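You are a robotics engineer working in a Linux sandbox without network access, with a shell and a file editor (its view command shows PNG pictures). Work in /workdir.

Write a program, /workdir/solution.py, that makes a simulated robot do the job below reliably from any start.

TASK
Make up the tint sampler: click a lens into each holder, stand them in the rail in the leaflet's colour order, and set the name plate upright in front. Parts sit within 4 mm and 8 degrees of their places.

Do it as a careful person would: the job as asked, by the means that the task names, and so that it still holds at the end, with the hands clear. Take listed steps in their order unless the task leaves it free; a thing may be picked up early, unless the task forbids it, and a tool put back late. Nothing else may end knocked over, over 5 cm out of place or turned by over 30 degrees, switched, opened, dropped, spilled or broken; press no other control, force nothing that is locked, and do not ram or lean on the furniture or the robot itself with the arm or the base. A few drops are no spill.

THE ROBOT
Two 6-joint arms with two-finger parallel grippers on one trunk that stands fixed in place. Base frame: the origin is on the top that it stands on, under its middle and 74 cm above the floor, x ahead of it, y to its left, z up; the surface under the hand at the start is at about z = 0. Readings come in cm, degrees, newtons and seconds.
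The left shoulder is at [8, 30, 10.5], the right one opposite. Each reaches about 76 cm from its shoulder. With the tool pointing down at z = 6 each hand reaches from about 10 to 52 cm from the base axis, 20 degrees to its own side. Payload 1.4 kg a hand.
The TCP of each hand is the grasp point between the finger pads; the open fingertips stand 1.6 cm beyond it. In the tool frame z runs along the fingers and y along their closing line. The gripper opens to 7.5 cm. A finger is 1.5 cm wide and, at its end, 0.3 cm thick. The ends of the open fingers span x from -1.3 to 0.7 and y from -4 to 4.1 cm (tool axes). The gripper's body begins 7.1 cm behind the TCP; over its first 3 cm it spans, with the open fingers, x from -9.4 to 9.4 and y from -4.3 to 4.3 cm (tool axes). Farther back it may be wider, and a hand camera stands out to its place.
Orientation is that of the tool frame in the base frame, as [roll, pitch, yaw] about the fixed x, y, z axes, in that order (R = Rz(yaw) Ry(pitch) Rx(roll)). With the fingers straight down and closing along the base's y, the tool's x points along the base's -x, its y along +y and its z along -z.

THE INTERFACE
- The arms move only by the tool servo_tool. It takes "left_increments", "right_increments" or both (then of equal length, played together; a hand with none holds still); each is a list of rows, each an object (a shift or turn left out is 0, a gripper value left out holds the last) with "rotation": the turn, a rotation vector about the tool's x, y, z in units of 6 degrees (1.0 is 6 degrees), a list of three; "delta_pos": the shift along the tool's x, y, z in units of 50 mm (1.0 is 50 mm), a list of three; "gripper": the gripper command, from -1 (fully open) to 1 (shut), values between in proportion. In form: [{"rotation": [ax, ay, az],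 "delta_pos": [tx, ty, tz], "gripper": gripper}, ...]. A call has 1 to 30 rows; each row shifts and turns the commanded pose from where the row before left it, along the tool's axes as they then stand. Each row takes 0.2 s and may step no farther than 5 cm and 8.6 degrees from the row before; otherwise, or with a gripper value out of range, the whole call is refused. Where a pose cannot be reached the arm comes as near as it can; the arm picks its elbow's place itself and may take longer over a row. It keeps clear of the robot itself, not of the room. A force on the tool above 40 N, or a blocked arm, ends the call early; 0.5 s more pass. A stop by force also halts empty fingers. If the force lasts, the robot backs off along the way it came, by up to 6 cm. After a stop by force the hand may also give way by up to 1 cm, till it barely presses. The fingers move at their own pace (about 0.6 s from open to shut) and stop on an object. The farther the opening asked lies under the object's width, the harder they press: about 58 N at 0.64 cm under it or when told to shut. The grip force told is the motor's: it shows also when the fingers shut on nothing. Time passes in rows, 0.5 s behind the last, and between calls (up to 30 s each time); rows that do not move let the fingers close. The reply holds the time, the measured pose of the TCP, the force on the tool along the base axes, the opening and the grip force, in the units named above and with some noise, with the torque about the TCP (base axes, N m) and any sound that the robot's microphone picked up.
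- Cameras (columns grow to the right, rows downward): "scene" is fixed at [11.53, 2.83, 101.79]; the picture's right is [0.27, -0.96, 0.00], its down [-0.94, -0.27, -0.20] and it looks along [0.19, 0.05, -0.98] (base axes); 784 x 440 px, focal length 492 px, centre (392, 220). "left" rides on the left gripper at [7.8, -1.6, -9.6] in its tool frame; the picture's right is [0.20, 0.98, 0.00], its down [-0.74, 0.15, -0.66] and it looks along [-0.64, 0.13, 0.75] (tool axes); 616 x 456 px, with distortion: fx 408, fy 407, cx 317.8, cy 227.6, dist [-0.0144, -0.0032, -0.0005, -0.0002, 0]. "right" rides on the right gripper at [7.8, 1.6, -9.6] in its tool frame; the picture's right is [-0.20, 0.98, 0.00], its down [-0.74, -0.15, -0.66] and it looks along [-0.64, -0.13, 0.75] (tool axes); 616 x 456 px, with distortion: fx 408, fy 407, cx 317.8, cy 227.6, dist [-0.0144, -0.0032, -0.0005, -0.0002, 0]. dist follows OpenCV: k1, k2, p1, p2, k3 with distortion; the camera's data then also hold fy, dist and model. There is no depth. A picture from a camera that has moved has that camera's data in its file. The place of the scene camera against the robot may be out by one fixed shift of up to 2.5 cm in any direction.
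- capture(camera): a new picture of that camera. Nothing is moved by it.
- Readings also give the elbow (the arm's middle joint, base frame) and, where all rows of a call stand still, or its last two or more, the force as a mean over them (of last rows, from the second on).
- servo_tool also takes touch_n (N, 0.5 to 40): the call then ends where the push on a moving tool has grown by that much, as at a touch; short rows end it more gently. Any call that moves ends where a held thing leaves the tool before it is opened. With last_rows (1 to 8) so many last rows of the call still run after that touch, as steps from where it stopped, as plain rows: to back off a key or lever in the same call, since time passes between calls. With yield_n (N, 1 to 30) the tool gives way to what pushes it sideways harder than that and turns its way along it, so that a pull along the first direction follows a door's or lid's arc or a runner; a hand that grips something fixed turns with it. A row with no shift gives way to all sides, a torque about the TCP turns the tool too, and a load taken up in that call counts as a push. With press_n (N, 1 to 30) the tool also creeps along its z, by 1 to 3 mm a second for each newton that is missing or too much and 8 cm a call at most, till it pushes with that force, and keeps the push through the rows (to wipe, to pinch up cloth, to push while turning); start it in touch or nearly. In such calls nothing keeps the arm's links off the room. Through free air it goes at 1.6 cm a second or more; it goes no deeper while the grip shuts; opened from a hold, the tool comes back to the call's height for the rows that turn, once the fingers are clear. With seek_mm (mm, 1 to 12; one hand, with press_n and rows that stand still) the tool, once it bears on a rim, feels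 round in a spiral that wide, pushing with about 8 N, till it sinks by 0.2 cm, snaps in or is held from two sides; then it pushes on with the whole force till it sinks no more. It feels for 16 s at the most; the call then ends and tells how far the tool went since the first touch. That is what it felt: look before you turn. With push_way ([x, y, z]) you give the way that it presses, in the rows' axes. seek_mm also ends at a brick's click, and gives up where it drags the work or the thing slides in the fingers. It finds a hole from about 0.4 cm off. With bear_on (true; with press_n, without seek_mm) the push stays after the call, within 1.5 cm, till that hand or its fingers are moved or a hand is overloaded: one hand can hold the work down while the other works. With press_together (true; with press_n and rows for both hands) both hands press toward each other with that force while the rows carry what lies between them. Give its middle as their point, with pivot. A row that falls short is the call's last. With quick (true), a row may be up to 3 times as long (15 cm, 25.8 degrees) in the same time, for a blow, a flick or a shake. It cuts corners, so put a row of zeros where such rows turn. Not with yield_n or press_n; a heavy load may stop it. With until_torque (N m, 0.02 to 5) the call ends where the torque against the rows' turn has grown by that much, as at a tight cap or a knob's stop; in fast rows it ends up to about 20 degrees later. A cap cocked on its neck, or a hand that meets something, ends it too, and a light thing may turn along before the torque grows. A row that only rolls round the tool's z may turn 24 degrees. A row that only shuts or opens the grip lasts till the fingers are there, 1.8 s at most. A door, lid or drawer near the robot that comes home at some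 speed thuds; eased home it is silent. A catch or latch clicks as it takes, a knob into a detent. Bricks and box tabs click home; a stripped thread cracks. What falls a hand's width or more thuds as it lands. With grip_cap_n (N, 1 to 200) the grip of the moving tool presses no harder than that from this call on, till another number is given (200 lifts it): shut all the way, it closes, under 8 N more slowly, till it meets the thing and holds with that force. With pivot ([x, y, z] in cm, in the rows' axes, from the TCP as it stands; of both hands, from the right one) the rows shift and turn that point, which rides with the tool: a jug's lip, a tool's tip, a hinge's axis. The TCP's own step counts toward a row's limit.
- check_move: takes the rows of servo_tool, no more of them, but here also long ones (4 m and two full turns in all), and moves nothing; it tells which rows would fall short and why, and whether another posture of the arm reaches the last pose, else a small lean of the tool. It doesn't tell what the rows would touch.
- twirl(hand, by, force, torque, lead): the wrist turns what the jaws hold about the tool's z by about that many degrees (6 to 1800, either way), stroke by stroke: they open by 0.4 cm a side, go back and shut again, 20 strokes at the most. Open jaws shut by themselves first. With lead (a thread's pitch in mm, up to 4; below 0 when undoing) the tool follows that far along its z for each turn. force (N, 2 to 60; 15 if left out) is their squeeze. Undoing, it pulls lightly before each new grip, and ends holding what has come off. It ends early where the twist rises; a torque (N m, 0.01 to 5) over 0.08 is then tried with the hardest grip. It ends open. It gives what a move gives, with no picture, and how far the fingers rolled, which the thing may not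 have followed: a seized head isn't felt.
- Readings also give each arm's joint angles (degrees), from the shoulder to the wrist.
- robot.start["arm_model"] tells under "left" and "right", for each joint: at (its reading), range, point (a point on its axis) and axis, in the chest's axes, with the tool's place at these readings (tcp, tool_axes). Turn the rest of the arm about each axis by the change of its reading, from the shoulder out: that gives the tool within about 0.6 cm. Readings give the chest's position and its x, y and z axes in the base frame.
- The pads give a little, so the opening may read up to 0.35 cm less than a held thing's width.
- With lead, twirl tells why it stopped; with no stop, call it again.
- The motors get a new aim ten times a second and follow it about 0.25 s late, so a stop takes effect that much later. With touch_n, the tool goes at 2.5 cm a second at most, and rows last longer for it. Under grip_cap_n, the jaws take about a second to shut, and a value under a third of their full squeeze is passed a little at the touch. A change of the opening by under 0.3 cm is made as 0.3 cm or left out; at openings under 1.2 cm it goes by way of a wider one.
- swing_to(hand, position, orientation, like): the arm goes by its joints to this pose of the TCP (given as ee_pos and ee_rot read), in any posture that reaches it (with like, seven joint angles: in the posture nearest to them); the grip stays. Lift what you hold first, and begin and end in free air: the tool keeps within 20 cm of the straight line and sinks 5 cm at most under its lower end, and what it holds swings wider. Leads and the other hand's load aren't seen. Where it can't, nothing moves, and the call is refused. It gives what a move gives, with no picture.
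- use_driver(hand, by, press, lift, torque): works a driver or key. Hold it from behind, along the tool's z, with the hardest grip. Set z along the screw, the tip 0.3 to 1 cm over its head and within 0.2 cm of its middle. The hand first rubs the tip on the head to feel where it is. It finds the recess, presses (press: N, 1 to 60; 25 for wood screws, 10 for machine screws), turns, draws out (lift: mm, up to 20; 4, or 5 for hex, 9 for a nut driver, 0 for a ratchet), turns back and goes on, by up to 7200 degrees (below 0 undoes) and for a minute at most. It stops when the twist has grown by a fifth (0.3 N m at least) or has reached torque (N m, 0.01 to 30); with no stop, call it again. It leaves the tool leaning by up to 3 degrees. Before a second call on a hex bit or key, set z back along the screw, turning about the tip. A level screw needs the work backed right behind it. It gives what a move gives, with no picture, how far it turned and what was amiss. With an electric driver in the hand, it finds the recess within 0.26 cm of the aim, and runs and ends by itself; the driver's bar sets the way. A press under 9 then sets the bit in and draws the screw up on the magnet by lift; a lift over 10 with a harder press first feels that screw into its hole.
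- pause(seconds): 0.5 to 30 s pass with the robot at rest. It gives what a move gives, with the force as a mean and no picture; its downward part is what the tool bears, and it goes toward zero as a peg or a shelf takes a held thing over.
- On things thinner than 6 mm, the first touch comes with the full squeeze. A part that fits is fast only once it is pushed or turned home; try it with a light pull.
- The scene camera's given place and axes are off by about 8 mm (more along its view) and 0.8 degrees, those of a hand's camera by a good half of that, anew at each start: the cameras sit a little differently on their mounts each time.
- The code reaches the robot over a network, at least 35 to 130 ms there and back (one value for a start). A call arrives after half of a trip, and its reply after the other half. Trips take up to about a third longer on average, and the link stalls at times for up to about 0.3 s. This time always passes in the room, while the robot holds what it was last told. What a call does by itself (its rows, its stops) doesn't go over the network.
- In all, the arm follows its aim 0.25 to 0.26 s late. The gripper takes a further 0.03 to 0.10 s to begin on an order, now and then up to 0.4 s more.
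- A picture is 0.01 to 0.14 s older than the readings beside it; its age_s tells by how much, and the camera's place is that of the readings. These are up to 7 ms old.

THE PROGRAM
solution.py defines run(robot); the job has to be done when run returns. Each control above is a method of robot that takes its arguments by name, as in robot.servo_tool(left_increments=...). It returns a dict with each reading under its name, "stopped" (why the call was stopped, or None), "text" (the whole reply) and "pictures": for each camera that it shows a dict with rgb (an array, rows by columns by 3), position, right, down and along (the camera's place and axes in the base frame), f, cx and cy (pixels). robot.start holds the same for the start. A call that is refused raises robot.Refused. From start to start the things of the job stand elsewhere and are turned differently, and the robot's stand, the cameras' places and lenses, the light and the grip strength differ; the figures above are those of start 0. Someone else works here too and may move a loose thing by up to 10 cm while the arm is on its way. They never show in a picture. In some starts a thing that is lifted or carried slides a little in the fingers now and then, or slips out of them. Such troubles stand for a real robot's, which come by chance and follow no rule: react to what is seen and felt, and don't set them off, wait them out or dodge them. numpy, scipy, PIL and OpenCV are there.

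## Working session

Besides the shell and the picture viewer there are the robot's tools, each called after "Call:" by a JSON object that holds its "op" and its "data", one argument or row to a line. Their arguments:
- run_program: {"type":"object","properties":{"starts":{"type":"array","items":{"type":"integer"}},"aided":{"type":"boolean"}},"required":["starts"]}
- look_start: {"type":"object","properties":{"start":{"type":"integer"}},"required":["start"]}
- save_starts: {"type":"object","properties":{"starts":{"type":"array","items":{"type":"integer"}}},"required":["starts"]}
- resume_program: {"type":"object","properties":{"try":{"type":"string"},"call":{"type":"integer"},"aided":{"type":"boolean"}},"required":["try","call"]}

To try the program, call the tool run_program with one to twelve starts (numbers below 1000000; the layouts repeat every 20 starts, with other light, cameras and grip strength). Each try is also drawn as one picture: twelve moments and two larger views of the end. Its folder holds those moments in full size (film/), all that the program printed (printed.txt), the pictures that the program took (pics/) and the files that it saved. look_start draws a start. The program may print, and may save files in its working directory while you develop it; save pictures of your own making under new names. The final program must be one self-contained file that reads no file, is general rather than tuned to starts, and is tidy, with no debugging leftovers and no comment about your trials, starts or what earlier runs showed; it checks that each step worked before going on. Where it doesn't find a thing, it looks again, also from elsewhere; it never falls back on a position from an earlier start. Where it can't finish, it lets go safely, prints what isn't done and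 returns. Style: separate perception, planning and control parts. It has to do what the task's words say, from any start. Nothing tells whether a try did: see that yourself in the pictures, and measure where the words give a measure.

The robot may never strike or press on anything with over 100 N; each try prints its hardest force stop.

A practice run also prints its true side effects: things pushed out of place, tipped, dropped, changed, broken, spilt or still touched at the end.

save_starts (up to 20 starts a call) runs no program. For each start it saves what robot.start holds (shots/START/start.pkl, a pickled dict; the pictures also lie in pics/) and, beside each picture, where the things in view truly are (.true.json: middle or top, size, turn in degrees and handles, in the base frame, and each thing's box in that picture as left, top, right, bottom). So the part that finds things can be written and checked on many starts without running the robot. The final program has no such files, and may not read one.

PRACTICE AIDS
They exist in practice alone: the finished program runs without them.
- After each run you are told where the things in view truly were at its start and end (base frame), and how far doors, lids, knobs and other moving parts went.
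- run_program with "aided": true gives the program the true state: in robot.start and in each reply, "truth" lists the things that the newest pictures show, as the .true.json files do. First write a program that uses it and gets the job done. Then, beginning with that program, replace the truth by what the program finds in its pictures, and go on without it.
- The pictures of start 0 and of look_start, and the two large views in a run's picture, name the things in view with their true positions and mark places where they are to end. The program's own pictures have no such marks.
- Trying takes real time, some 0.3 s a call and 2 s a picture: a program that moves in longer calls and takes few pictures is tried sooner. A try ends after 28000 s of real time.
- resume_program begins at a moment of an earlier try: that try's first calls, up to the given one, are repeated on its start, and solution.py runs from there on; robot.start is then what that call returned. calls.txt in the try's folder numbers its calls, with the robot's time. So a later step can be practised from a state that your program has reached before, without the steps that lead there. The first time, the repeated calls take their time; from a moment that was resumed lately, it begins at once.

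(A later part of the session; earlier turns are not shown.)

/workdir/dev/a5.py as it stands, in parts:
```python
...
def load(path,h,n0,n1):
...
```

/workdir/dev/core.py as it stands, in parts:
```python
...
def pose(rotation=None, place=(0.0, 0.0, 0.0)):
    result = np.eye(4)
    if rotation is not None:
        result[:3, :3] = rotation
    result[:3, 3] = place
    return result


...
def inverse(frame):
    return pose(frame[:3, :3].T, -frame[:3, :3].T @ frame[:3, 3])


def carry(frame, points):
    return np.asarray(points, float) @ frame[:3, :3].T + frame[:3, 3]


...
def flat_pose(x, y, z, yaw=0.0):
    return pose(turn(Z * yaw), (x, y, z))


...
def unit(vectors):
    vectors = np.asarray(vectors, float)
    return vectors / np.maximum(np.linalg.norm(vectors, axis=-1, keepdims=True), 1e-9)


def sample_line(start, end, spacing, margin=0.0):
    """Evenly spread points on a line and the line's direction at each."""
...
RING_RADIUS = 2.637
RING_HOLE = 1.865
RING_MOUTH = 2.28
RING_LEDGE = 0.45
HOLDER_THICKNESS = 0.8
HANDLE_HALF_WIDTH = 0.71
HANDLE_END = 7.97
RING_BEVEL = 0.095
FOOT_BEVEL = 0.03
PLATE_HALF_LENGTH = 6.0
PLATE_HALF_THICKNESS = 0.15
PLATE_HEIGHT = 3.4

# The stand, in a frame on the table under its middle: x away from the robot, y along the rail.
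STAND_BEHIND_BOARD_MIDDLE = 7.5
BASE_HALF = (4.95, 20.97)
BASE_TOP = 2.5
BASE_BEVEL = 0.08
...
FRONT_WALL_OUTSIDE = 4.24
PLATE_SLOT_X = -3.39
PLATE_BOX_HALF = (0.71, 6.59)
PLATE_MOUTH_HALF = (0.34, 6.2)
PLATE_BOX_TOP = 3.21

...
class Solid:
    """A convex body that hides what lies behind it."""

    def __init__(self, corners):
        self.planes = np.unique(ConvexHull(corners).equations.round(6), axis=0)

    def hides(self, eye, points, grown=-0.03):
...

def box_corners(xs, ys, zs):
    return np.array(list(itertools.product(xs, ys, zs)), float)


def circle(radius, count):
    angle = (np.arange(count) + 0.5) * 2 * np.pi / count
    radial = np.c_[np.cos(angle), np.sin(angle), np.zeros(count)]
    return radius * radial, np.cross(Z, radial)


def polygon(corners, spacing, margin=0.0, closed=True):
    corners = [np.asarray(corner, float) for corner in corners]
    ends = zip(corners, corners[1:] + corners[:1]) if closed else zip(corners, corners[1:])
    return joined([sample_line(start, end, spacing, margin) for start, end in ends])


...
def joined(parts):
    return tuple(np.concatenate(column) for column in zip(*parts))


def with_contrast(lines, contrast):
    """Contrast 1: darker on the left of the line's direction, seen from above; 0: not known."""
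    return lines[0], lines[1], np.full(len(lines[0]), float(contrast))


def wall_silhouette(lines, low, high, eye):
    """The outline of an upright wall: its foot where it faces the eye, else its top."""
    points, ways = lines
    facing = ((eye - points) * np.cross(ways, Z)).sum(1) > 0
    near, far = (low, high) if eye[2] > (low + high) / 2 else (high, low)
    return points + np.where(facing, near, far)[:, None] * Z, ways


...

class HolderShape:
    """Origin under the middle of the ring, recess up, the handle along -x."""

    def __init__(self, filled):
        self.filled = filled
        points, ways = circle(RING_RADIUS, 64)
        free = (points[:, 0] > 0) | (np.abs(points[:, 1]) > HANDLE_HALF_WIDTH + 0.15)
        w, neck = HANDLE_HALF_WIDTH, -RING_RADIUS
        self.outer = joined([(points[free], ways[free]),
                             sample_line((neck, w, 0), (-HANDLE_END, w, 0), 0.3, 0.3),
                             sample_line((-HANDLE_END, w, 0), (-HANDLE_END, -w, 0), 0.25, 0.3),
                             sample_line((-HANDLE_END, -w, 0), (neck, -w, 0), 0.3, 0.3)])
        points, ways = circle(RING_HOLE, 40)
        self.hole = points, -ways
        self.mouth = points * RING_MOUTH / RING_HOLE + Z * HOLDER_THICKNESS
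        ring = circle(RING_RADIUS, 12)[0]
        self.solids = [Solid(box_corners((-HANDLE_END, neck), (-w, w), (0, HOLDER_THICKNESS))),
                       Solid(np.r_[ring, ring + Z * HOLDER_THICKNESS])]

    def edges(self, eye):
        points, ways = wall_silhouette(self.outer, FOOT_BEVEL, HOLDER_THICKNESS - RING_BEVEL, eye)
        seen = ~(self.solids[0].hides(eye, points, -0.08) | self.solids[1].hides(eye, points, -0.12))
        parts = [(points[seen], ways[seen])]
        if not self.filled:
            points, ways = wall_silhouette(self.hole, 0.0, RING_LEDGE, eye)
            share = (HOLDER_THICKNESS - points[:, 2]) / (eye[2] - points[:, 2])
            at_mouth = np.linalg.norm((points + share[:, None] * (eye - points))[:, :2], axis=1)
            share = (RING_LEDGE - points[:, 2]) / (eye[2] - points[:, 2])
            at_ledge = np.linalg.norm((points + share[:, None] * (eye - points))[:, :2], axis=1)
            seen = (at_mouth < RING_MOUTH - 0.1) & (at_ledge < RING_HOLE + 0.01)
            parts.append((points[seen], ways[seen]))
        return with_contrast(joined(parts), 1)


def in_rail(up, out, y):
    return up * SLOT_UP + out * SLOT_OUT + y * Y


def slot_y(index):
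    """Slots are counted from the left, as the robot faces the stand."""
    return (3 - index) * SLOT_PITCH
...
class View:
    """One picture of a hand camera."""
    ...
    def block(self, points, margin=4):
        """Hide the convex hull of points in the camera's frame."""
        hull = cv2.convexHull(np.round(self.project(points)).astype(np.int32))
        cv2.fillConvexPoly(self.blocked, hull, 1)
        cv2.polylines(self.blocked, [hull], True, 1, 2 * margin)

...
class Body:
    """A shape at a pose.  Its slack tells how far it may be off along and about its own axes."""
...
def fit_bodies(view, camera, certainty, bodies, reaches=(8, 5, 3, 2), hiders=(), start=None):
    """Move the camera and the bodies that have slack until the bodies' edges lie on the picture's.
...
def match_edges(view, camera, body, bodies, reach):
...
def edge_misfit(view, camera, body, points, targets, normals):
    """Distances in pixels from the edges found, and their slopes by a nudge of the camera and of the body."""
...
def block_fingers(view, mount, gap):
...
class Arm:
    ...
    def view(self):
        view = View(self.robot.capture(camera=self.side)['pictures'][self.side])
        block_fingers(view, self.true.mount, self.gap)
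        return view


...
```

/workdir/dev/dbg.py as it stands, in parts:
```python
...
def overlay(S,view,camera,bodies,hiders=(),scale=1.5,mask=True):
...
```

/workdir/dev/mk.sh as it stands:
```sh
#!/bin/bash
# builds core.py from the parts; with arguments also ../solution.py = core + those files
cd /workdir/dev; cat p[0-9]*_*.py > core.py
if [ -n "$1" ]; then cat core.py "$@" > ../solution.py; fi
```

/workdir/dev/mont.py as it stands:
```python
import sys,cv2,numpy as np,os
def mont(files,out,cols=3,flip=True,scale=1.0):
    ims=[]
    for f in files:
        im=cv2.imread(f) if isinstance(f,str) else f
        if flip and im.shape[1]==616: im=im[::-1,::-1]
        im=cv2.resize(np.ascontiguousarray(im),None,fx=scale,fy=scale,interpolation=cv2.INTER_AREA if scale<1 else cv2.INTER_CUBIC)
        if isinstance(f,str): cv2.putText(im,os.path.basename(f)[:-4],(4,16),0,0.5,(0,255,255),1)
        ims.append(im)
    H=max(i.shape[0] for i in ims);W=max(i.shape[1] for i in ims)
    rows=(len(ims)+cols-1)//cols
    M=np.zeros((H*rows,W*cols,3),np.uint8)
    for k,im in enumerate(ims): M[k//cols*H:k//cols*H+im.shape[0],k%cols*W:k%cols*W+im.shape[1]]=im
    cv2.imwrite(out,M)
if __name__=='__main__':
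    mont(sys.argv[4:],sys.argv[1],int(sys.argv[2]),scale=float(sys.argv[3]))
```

View /workdir/dev/z.png

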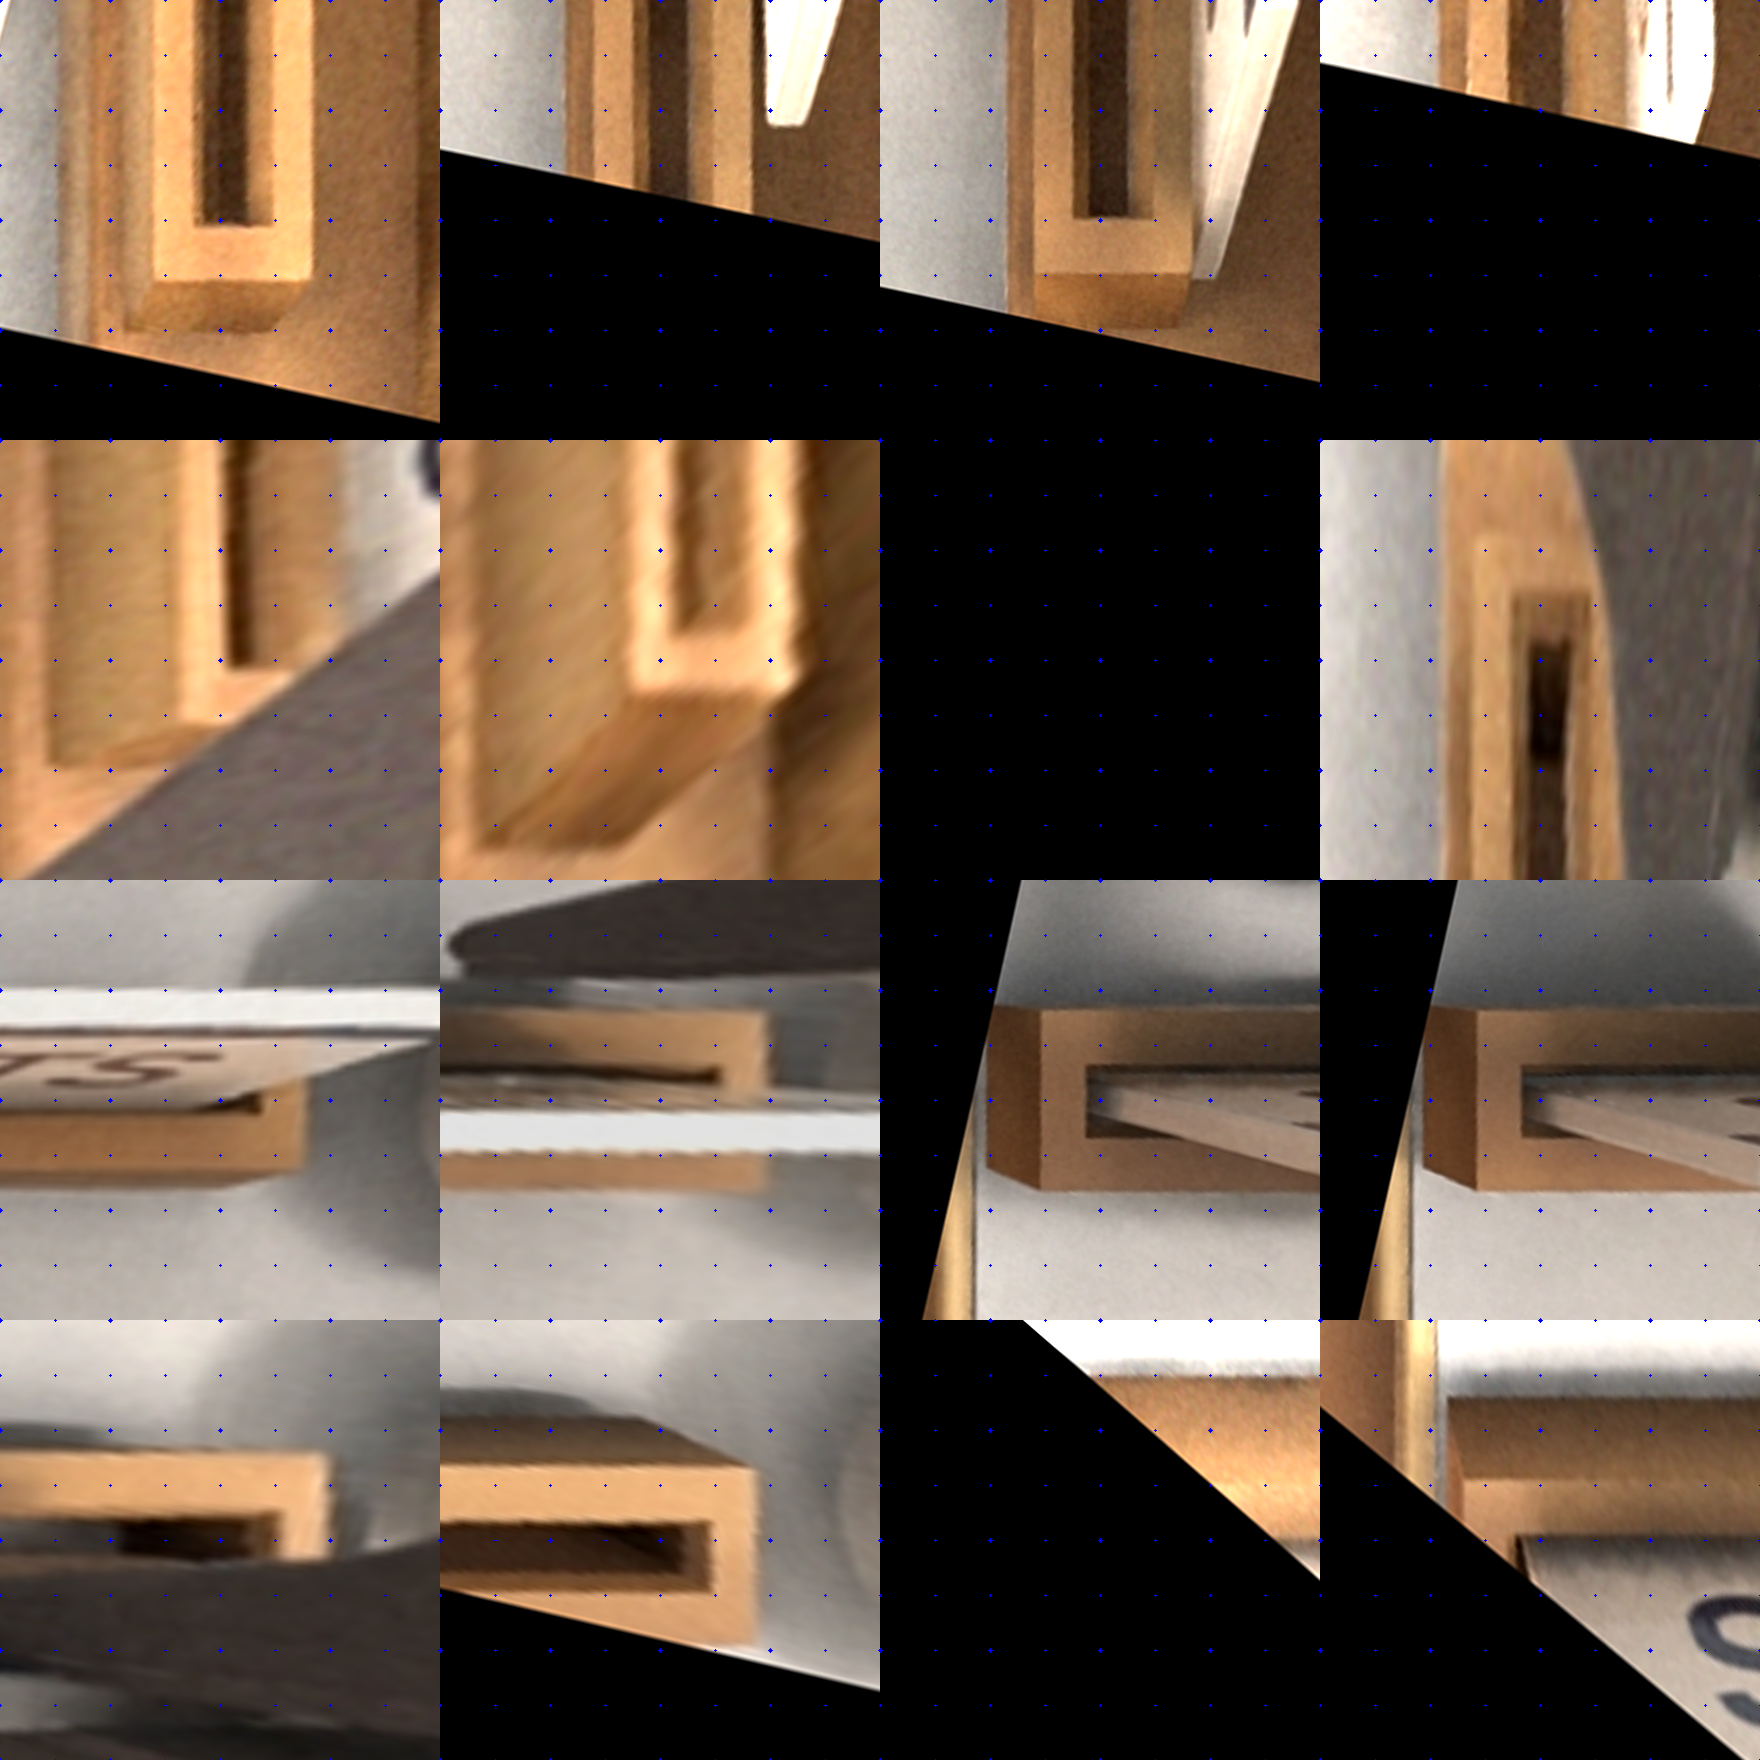

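```bash
cd /workdir/dev && export OMP_NUM_THREADS=1 OPENBLAS_NUM_THREADS=1 && python3 - <<'EOF'
s=open('p2_shapes.py').read()
s=s.replace('''    def __init__(self, corners):
        self.planes = np.unique(ConvexHull(corners).equations.round(6), axis=0)
''','''    def __init__(self, corners):
        self.planes = np.unique(ConvexHull(corners).equations.round(6), axis=0)
''')
s=s.replace('''def box_corners(''','''class Outlined(Solid):
    """A convex body that also knows its edges."""

    def __init__(self, corners, spacing):
        super().__init__(corners)
        corners, lines = np.asarray(corners, float), []
        touching = np.abs(corners @ self.planes[:, :3].T + self.planes[:, 3]) < 1e-4
        for first, second in itertools.combinations(range(len(corners)), 2):
            faces = self.planes[touching[first] & touching[second]]
            if len(faces) == 2:
                points, ways = sample_line(corners[first], corners[second], spacing, 0.04)
                left_first = np.cross(faces[0, :3], faces[1, :3]) @ ways[0] > 0
                lines.append((points, ways, np.tile(faces if left_first else faces[::-1], (len(points), 1, 1))))
        self.points, self.ways, self.faces = joined(lines)

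    def outline(self, eye):
        """The edges against the background, with the body on their left."""
        left, right = (self.faces @ np.r_[eye, 1] > 0).T
        return self.points[left != right], (self.ways * np.where(left, 1, -1)[:, None])[left != right]

    def creases(self, eye):
        """The edges between two faces that are both well in view."""
        facing = (self.faces[..., :3] * unit(eye - self.points)[:, None]).sum(2).min(1) > 0.05
        return self.points[facing], self.ways[facing]


def box_corners(''',1)
a=s.index('class HolderShape'); b=s.index('def in_rail')
s=s[:a]+'''class HolderShape:
    """Origin under the middle of the ring, recess up, the handle along -x."""

    def __init__(self, filled):
        self.filled = filled
        points, ways = circle(RING_RADIUS, 64)
        free = (points[:, 0] > 0) | (np.abs(points[:, 1]) > HANDLE_HALF_WIDTH + 0.15)
        self.outer = points[free], ways[free]
        points, ways = circle(RING_HOLE, 40)
        self.hole = points, -ways
        across, through = np.array([-1, 1]) * HANDLE_HALF_WIDTH, np.array([HANDLE_FOOT, HANDLE_TOP])
        tapered = np.array([1, -1])
        self.handle = Outlined(np.r_[box_corners((-RING_RADIUS, TAPER[0] - HANDLE_END), across, through),
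                                     box_corners([-HANDLE_END], across + tapered * TAPER[1],
                                                 through + tapered * TAPER[2])], 0.2)
        ring = circle(RING_RADIUS, 12)[0]
        self.solids = [self.handle, Solid(np.r_[ring, ring + Z * HOLDER_THICKNESS])]

    def edges(self, eye):
        points, ways = wall_silhouette(self.outer, FOOT_BEVEL, HOLDER_THICKNESS - RING_BEVEL, eye)
        seen = ~self.handle.hides(eye, points)
        parts = [(points[seen], ways[seen])]
        points, ways = self.handle.outline(eye)
        seen = (points[:, 0] < -RING_RADIUS - 0.3) & ~self.solids[1].hides(eye, points, 0.1)
        parts.append((points[seen], ways[seen]))
        if not self.filled:
            points, ways = wall_silhouette(self.hole, 0.0, RING_LEDGE, eye)
            seen = np.ones(len(points), bool)
            for height, radius in ((HOLDER_THICKNESS, RING_MOUTH - 0.1), (RING_LEDGE, RING_HOLE + 0.01)):
                share = (height - points[:, 2]) / (eye[2] - points[:, 2])
                seen &= np.linalg.norm((points + share[:, None] * (eye - points))[:, :2], axis=1) < radius
            parts.append((points[seen], ways[seen]))
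        return with_contrast(joined(parts), 1)


class PlateShape:
    """Origin under the middle of the plate, x along it.  Both faces bear a dark stripe."""

    def __init__(self):
        length, thickness = np.array([-1, 1]) * PLATE_HALF_LENGTH, np.array([-1, 1]) * PLATE_HALF_THICKNESS
        self.solids = [Outlined(box_corners(length, thickness, (0, PLATE_HEIGHT)), 0.15)]

    def edges(self, eye):
        parts = [with_contrast(self.solids[0].outline(eye), 0)]
        points, ways = self.solids[0].creases(eye)
        at_ends = np.abs(ways[:, 0]) < 0.5
        parts.append(with_contrast((points[at_ends], ways[at_ends]), 0))
        side = np.sign(eye[1])
        if abs(eye[1]) > 0.08 * np.linalg.norm(eye):
            corners = [(side * x, side * PLATE_HALF_THICKNESS, z) for x, z in (
                (STRIPE_HALF_LENGTH, STRIPE[0]), (-STRIPE_HALF_LENGTH, STRIPE[0]),
                (-STRIPE_HALF_LENGTH, STRIPE[1]), (STRIPE_HALF_LENGTH, STRIPE[1]))]
            parts.append(with_contrast(polygon(corners, 0.3), 1))
        return joined(parts)


class RestShape:
    """The slotted block that the plate comes in.  Origin under its middle, x along it."""

    def __init__(self):
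        sides = np.array([-1, 1])
        self.solids = [Outlined(box_corners(sides * REST_HALF[0], sides * REST_HALF[1], (0, REST_HEIGHT)), 0.3)]

    def edges(self, eye):
        return with_contrast(self.solids[0].outline(eye), 1)


'''+s[b:]
s=s.replace("HANDLE_END = 7.97\n","HANDLE_END = 8.05\nHANDLE_FOOT = 0.01\nHANDLE_TOP = 0.79\nTAPER = (0.3, 0.15, 0.2)\n")
s=s.replace("PLATE_HEIGHT = 3.4\n","PLATE_HEIGHT = 3.4\nSTRIPE = (2.95, 3.28)\nSTRIPE_HALF_LENGTH = 5.95\nREST_HALF = (6.65, 0.8)\nREST_HEIGHT = 0.9\n")
s=s.replace("PLATE_SLOT_X = -3.39","PLATE_SLOT_X = -3.92").replace("PLATE_BOX_HALF = (0.71, 6.59)","PLATE_BOX_HALF = (0.7, 6.65)").replace("PLATE_BOX_TOP = 3.21","PLATE_BOX_TOP = 3.38").replace("(0.34, 6.2)","(0.33, 6.2)")
open('p2_shapes.py','w').write(s)
EOF
./mk.sh; cat > d3.py <<'EOF'
import core as S, d1
from core import *
import pickle,dbg,sys,__main__
from mont import mont
np.set_printoptions(precision=2,suppress=True,linewidth=200)
D=[d for d in pickle.load(open('d1.pkl','rb')) if d['sup']>0.7 and (d['i']<23 or d['i']==36)]
for d in D: d['v']=View(d['pic']); block_fingers(d['v'],d['M'],7.5); d['c']=-3; d['skip']=[]
for o in pickle.load(open('r11.pkl','rb')):
    skip=[7]*(o['i']>24)+[5]*(o['i']>60)+[6]*(o['i']>90)+[15]*(o['i']>138)
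    o['v'].__class__=View
    if o['i'] in(142,144,146,150,154): o['v'].block(carry(inverse(o['M'])@pose(place=(0,0,0)),box_corners((-6,5.5),(-.3,.3),(-1,5.5))))
    if o['i']<20 or o['i'] in (53,122,124,126,134,140,142,144,146,150,154): D.append(dict(v=o['v'],C=o['C'],cx=36,c=7,skip=skip))
names=sys.argv[1].split(',')
def get(n): n=n.split('.'); return getattr(S,n[0]) if len(n)==1 else getattr(S,n[0])[int(n[1])]
def put(n,v):
    n=n.split('.')
    if len(n)==1: setattr(S,n[0],v)
    else: t=list(getattr(S,n[0])); t[int(n[1])]=v; setattr(S,n[0],tuple(t))
S.OFF=2.7
def world(cx,c): return d1.world(cx,c,S.OFF)+[Body(PlateShape(),flat_pose(cx-7.5,c-34.5,0.9)),Body(RestShape(),flat_pose(cx-7.5,c-34.5,0.9))]
for n in names: put(n,get(n)+1.234e-3)
for reach in (5,4,3,2,2,2):
    W={k:world(*k) for k in ((31,-3),(36,-3),(36,7))}; WP=[]
    for n in names:
        v=get(n); put(n,v+1e-3); WP.append(world(0,-3)); put(n,v)
    H=np.eye(len(names))/0.1**2; g=np.zeros(len(names)); sups=[]
    for d in D:
        B0=W[d['cx'],d['c']]; B=[b for i,b in enumerate(B0) if i not in d['skip']]; v=d['v']; d['B']=B
        d['C'],_=fit_bodies(v,d['C'],np.eye(6)*0.1,B,(reach,))
        J=[];r=[]
        for b in B:
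            bi=B0.index(b)
            pts,tg,nr=match_edges(v,d['C'],b,B,reach)
            if not len(pts): continue
            mis,bc,bb=edge_misfit(v,d['C'],b,pts,tg,nr)
            eye=carry(inverse(b.frame),d['C'][:3,3]); all0=b.shape.edges(eye)[0]
            idx=np.abs(pts[:,None]-all0[None]).sum(2).argmin(1); Jd=np.zeros((len(pts),len(names)))
            for k,n in enumerate(names):
                if n=='OFF': Jd[:,k]=bb[:,0]*(1<=bi<=7); continue
                v0=get(n); put(n,v0+1e-3); a=WP[k][bi].shape.edges(eye)[0]; put(n,v0)
                if len(a)==len(all0):
                    dd=(a-all0)[idx]/1e-3; dd[np.abs(dd)>50]=0; Jd[:,k]=(dd*bb[:,:3]).sum(1)
            J.append(np.c_[bc,Jd]); r.append(mis)
        J=np.vstack(J); r=np.concatenate(r); w=1/(1+(r/(0.3*reach))**2)**2
        A=J.T@(w[:,None]*J); b_=J.T@(w*r); A[:6,:6]+=np.eye(6)*0.1
        K=A[6:,:6]@np.linalg.inv(A[:6,:6]); H+=A[6:,6:]-K@A[:6,6:]; g+=b_[6:]-K@b_[:6]
        sups.append(sum(b.seen*b.support for b in B)/sum(b.seen for b in B))
    dx=-np.linalg.solve(H,g)
    for n,e in zip(names,dx): put(n,get(n)+e)
    print(reach,np.mean(sups),flush=True)
print({str(n):(round(float(get(n)),3),round(float(e),3)) for n,e in zip(names,np.sqrt(np.diag(np.linalg.inv(H))))})
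mont([dbg.overlay(S,d['v'],d['C'],d['B'],scale=1.5) for d in (D[-4],D[-7],D[-12],D[-10])],'z.png',2,flip=False)
EOF
time python3 d3.py OFF,RING_RADIUS,RING_HOLE,RING_LEDGE,RING_BEVEL,FOOT_BEVEL,HANDLE_HALF_WIDTH,HANDLE_END,HANDLE_FOOT,HANDLE_TOP,TAPER.0,TAPER.1,TAPER.2,PLATE_SLOT_X,PLATE_BOX_HALF.0,PLATE_BOX_HALF.1,PLATE_MOUTH_HALF.0,PLATE_MOUTH_HALF.1,PLATE_BOX_TOP,STRIPE.0,STRIPE.1,STRIPE_HALF_LENGTH,REST_HALF.0,REST_HALF.1,REST_HEIGHT,BASE_HALF.0,BASE_HALF.1,BASE_TOP,RAIL_FRONT,FRONT_WALL_END,BACK_WALL_END,BACK_WALL_FACE,BACK_WALL_REAR,FRONT_WALL_FACE,FRONT_WALL_OUTSIDE,SLOT_HALF_WIDTH,SLOT_CHAMFER
```

```text
5 0.8952232863271116
4 0.9348193875045815
3 0.9398914216050271
2 0.9416199180795646
2 0.9409819946345019
2 0.9410210387334286
{'OFF': (2.708, 0.002), 'RING_RADIUS': (2.64, 0.001), 'RING_HOLE': (1.871, 0.001), 'RING_LEDGE': (0.476, 0.005), 'RING_BEVEL': (0.092, 0.003), 'FOOT_BEVEL': (0.052, 0.003), 'HANDLE_HALF_WIDTH': (0.696, 0.001), 'HANDLE_END': (7.977, 0.004), 'HANDLE_FOOT': (0.019, 0.004), 'HANDLE_TOP': (0.743, 0.004), 'TAPER.0': (0.205, 0.018), 'TAPER.1': (0.126, 0.012), 'TAPER.2': (0.06, 0.013), 'PLATE_SLOT_X': (-3.996, 0.003), 'PLATE_BOX_HALF.0': (0.712, 0.002), 'PLATE_BOX_HALF.1': (6.71, 0.005), 'PLATE_MOUTH_HALF.0': (0.348, 0.002), 'PLATE_MOUTH_HALF.1': (6.22, 0.008), 'PLATE_BOX_TOP': (3.492, 0.003), 'STRIPE.0': (3.05, 0.004), 'STRIPE.1': (3.372, 0.004), 'STRIPE_HALF_LENGTH': (5.956, 0.017), 'REST_HALF.0': (6.588, 0.007), 'REST_HALF.1': (0.802, 0.003), 'REST_HEIGHT': (0.99, 0.017), 'BASE_HALF.0': (4.952, 0.002), 'BASE_HALF.1': (20.971, 0.003), 'BASE_TOP': (2.493, 0.003), 'RAIL_FRONT': (-1.898, 0.003), 'FRONT_WALL_END': (3.274, 0.002), 'BACK_WALL_END': (5.074, 0.002), 'BACK_WALL_FACE': (2.793, 0.013), 'BACK_WALL_REAR': (1.968, 0.014), 'FRONT_WALL_FACE':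 (3.63, 0.004), 'FRONT_WALL_OUTSIDE': (4.246, 0.004), 'SLOT_HALF_WIDTH': (0.733, 0.001), 'SLOT_CHAMFER': (0.378, 0.001)}
real	2m30.145s
user	2m29.196s
sys	0m0.836s
```

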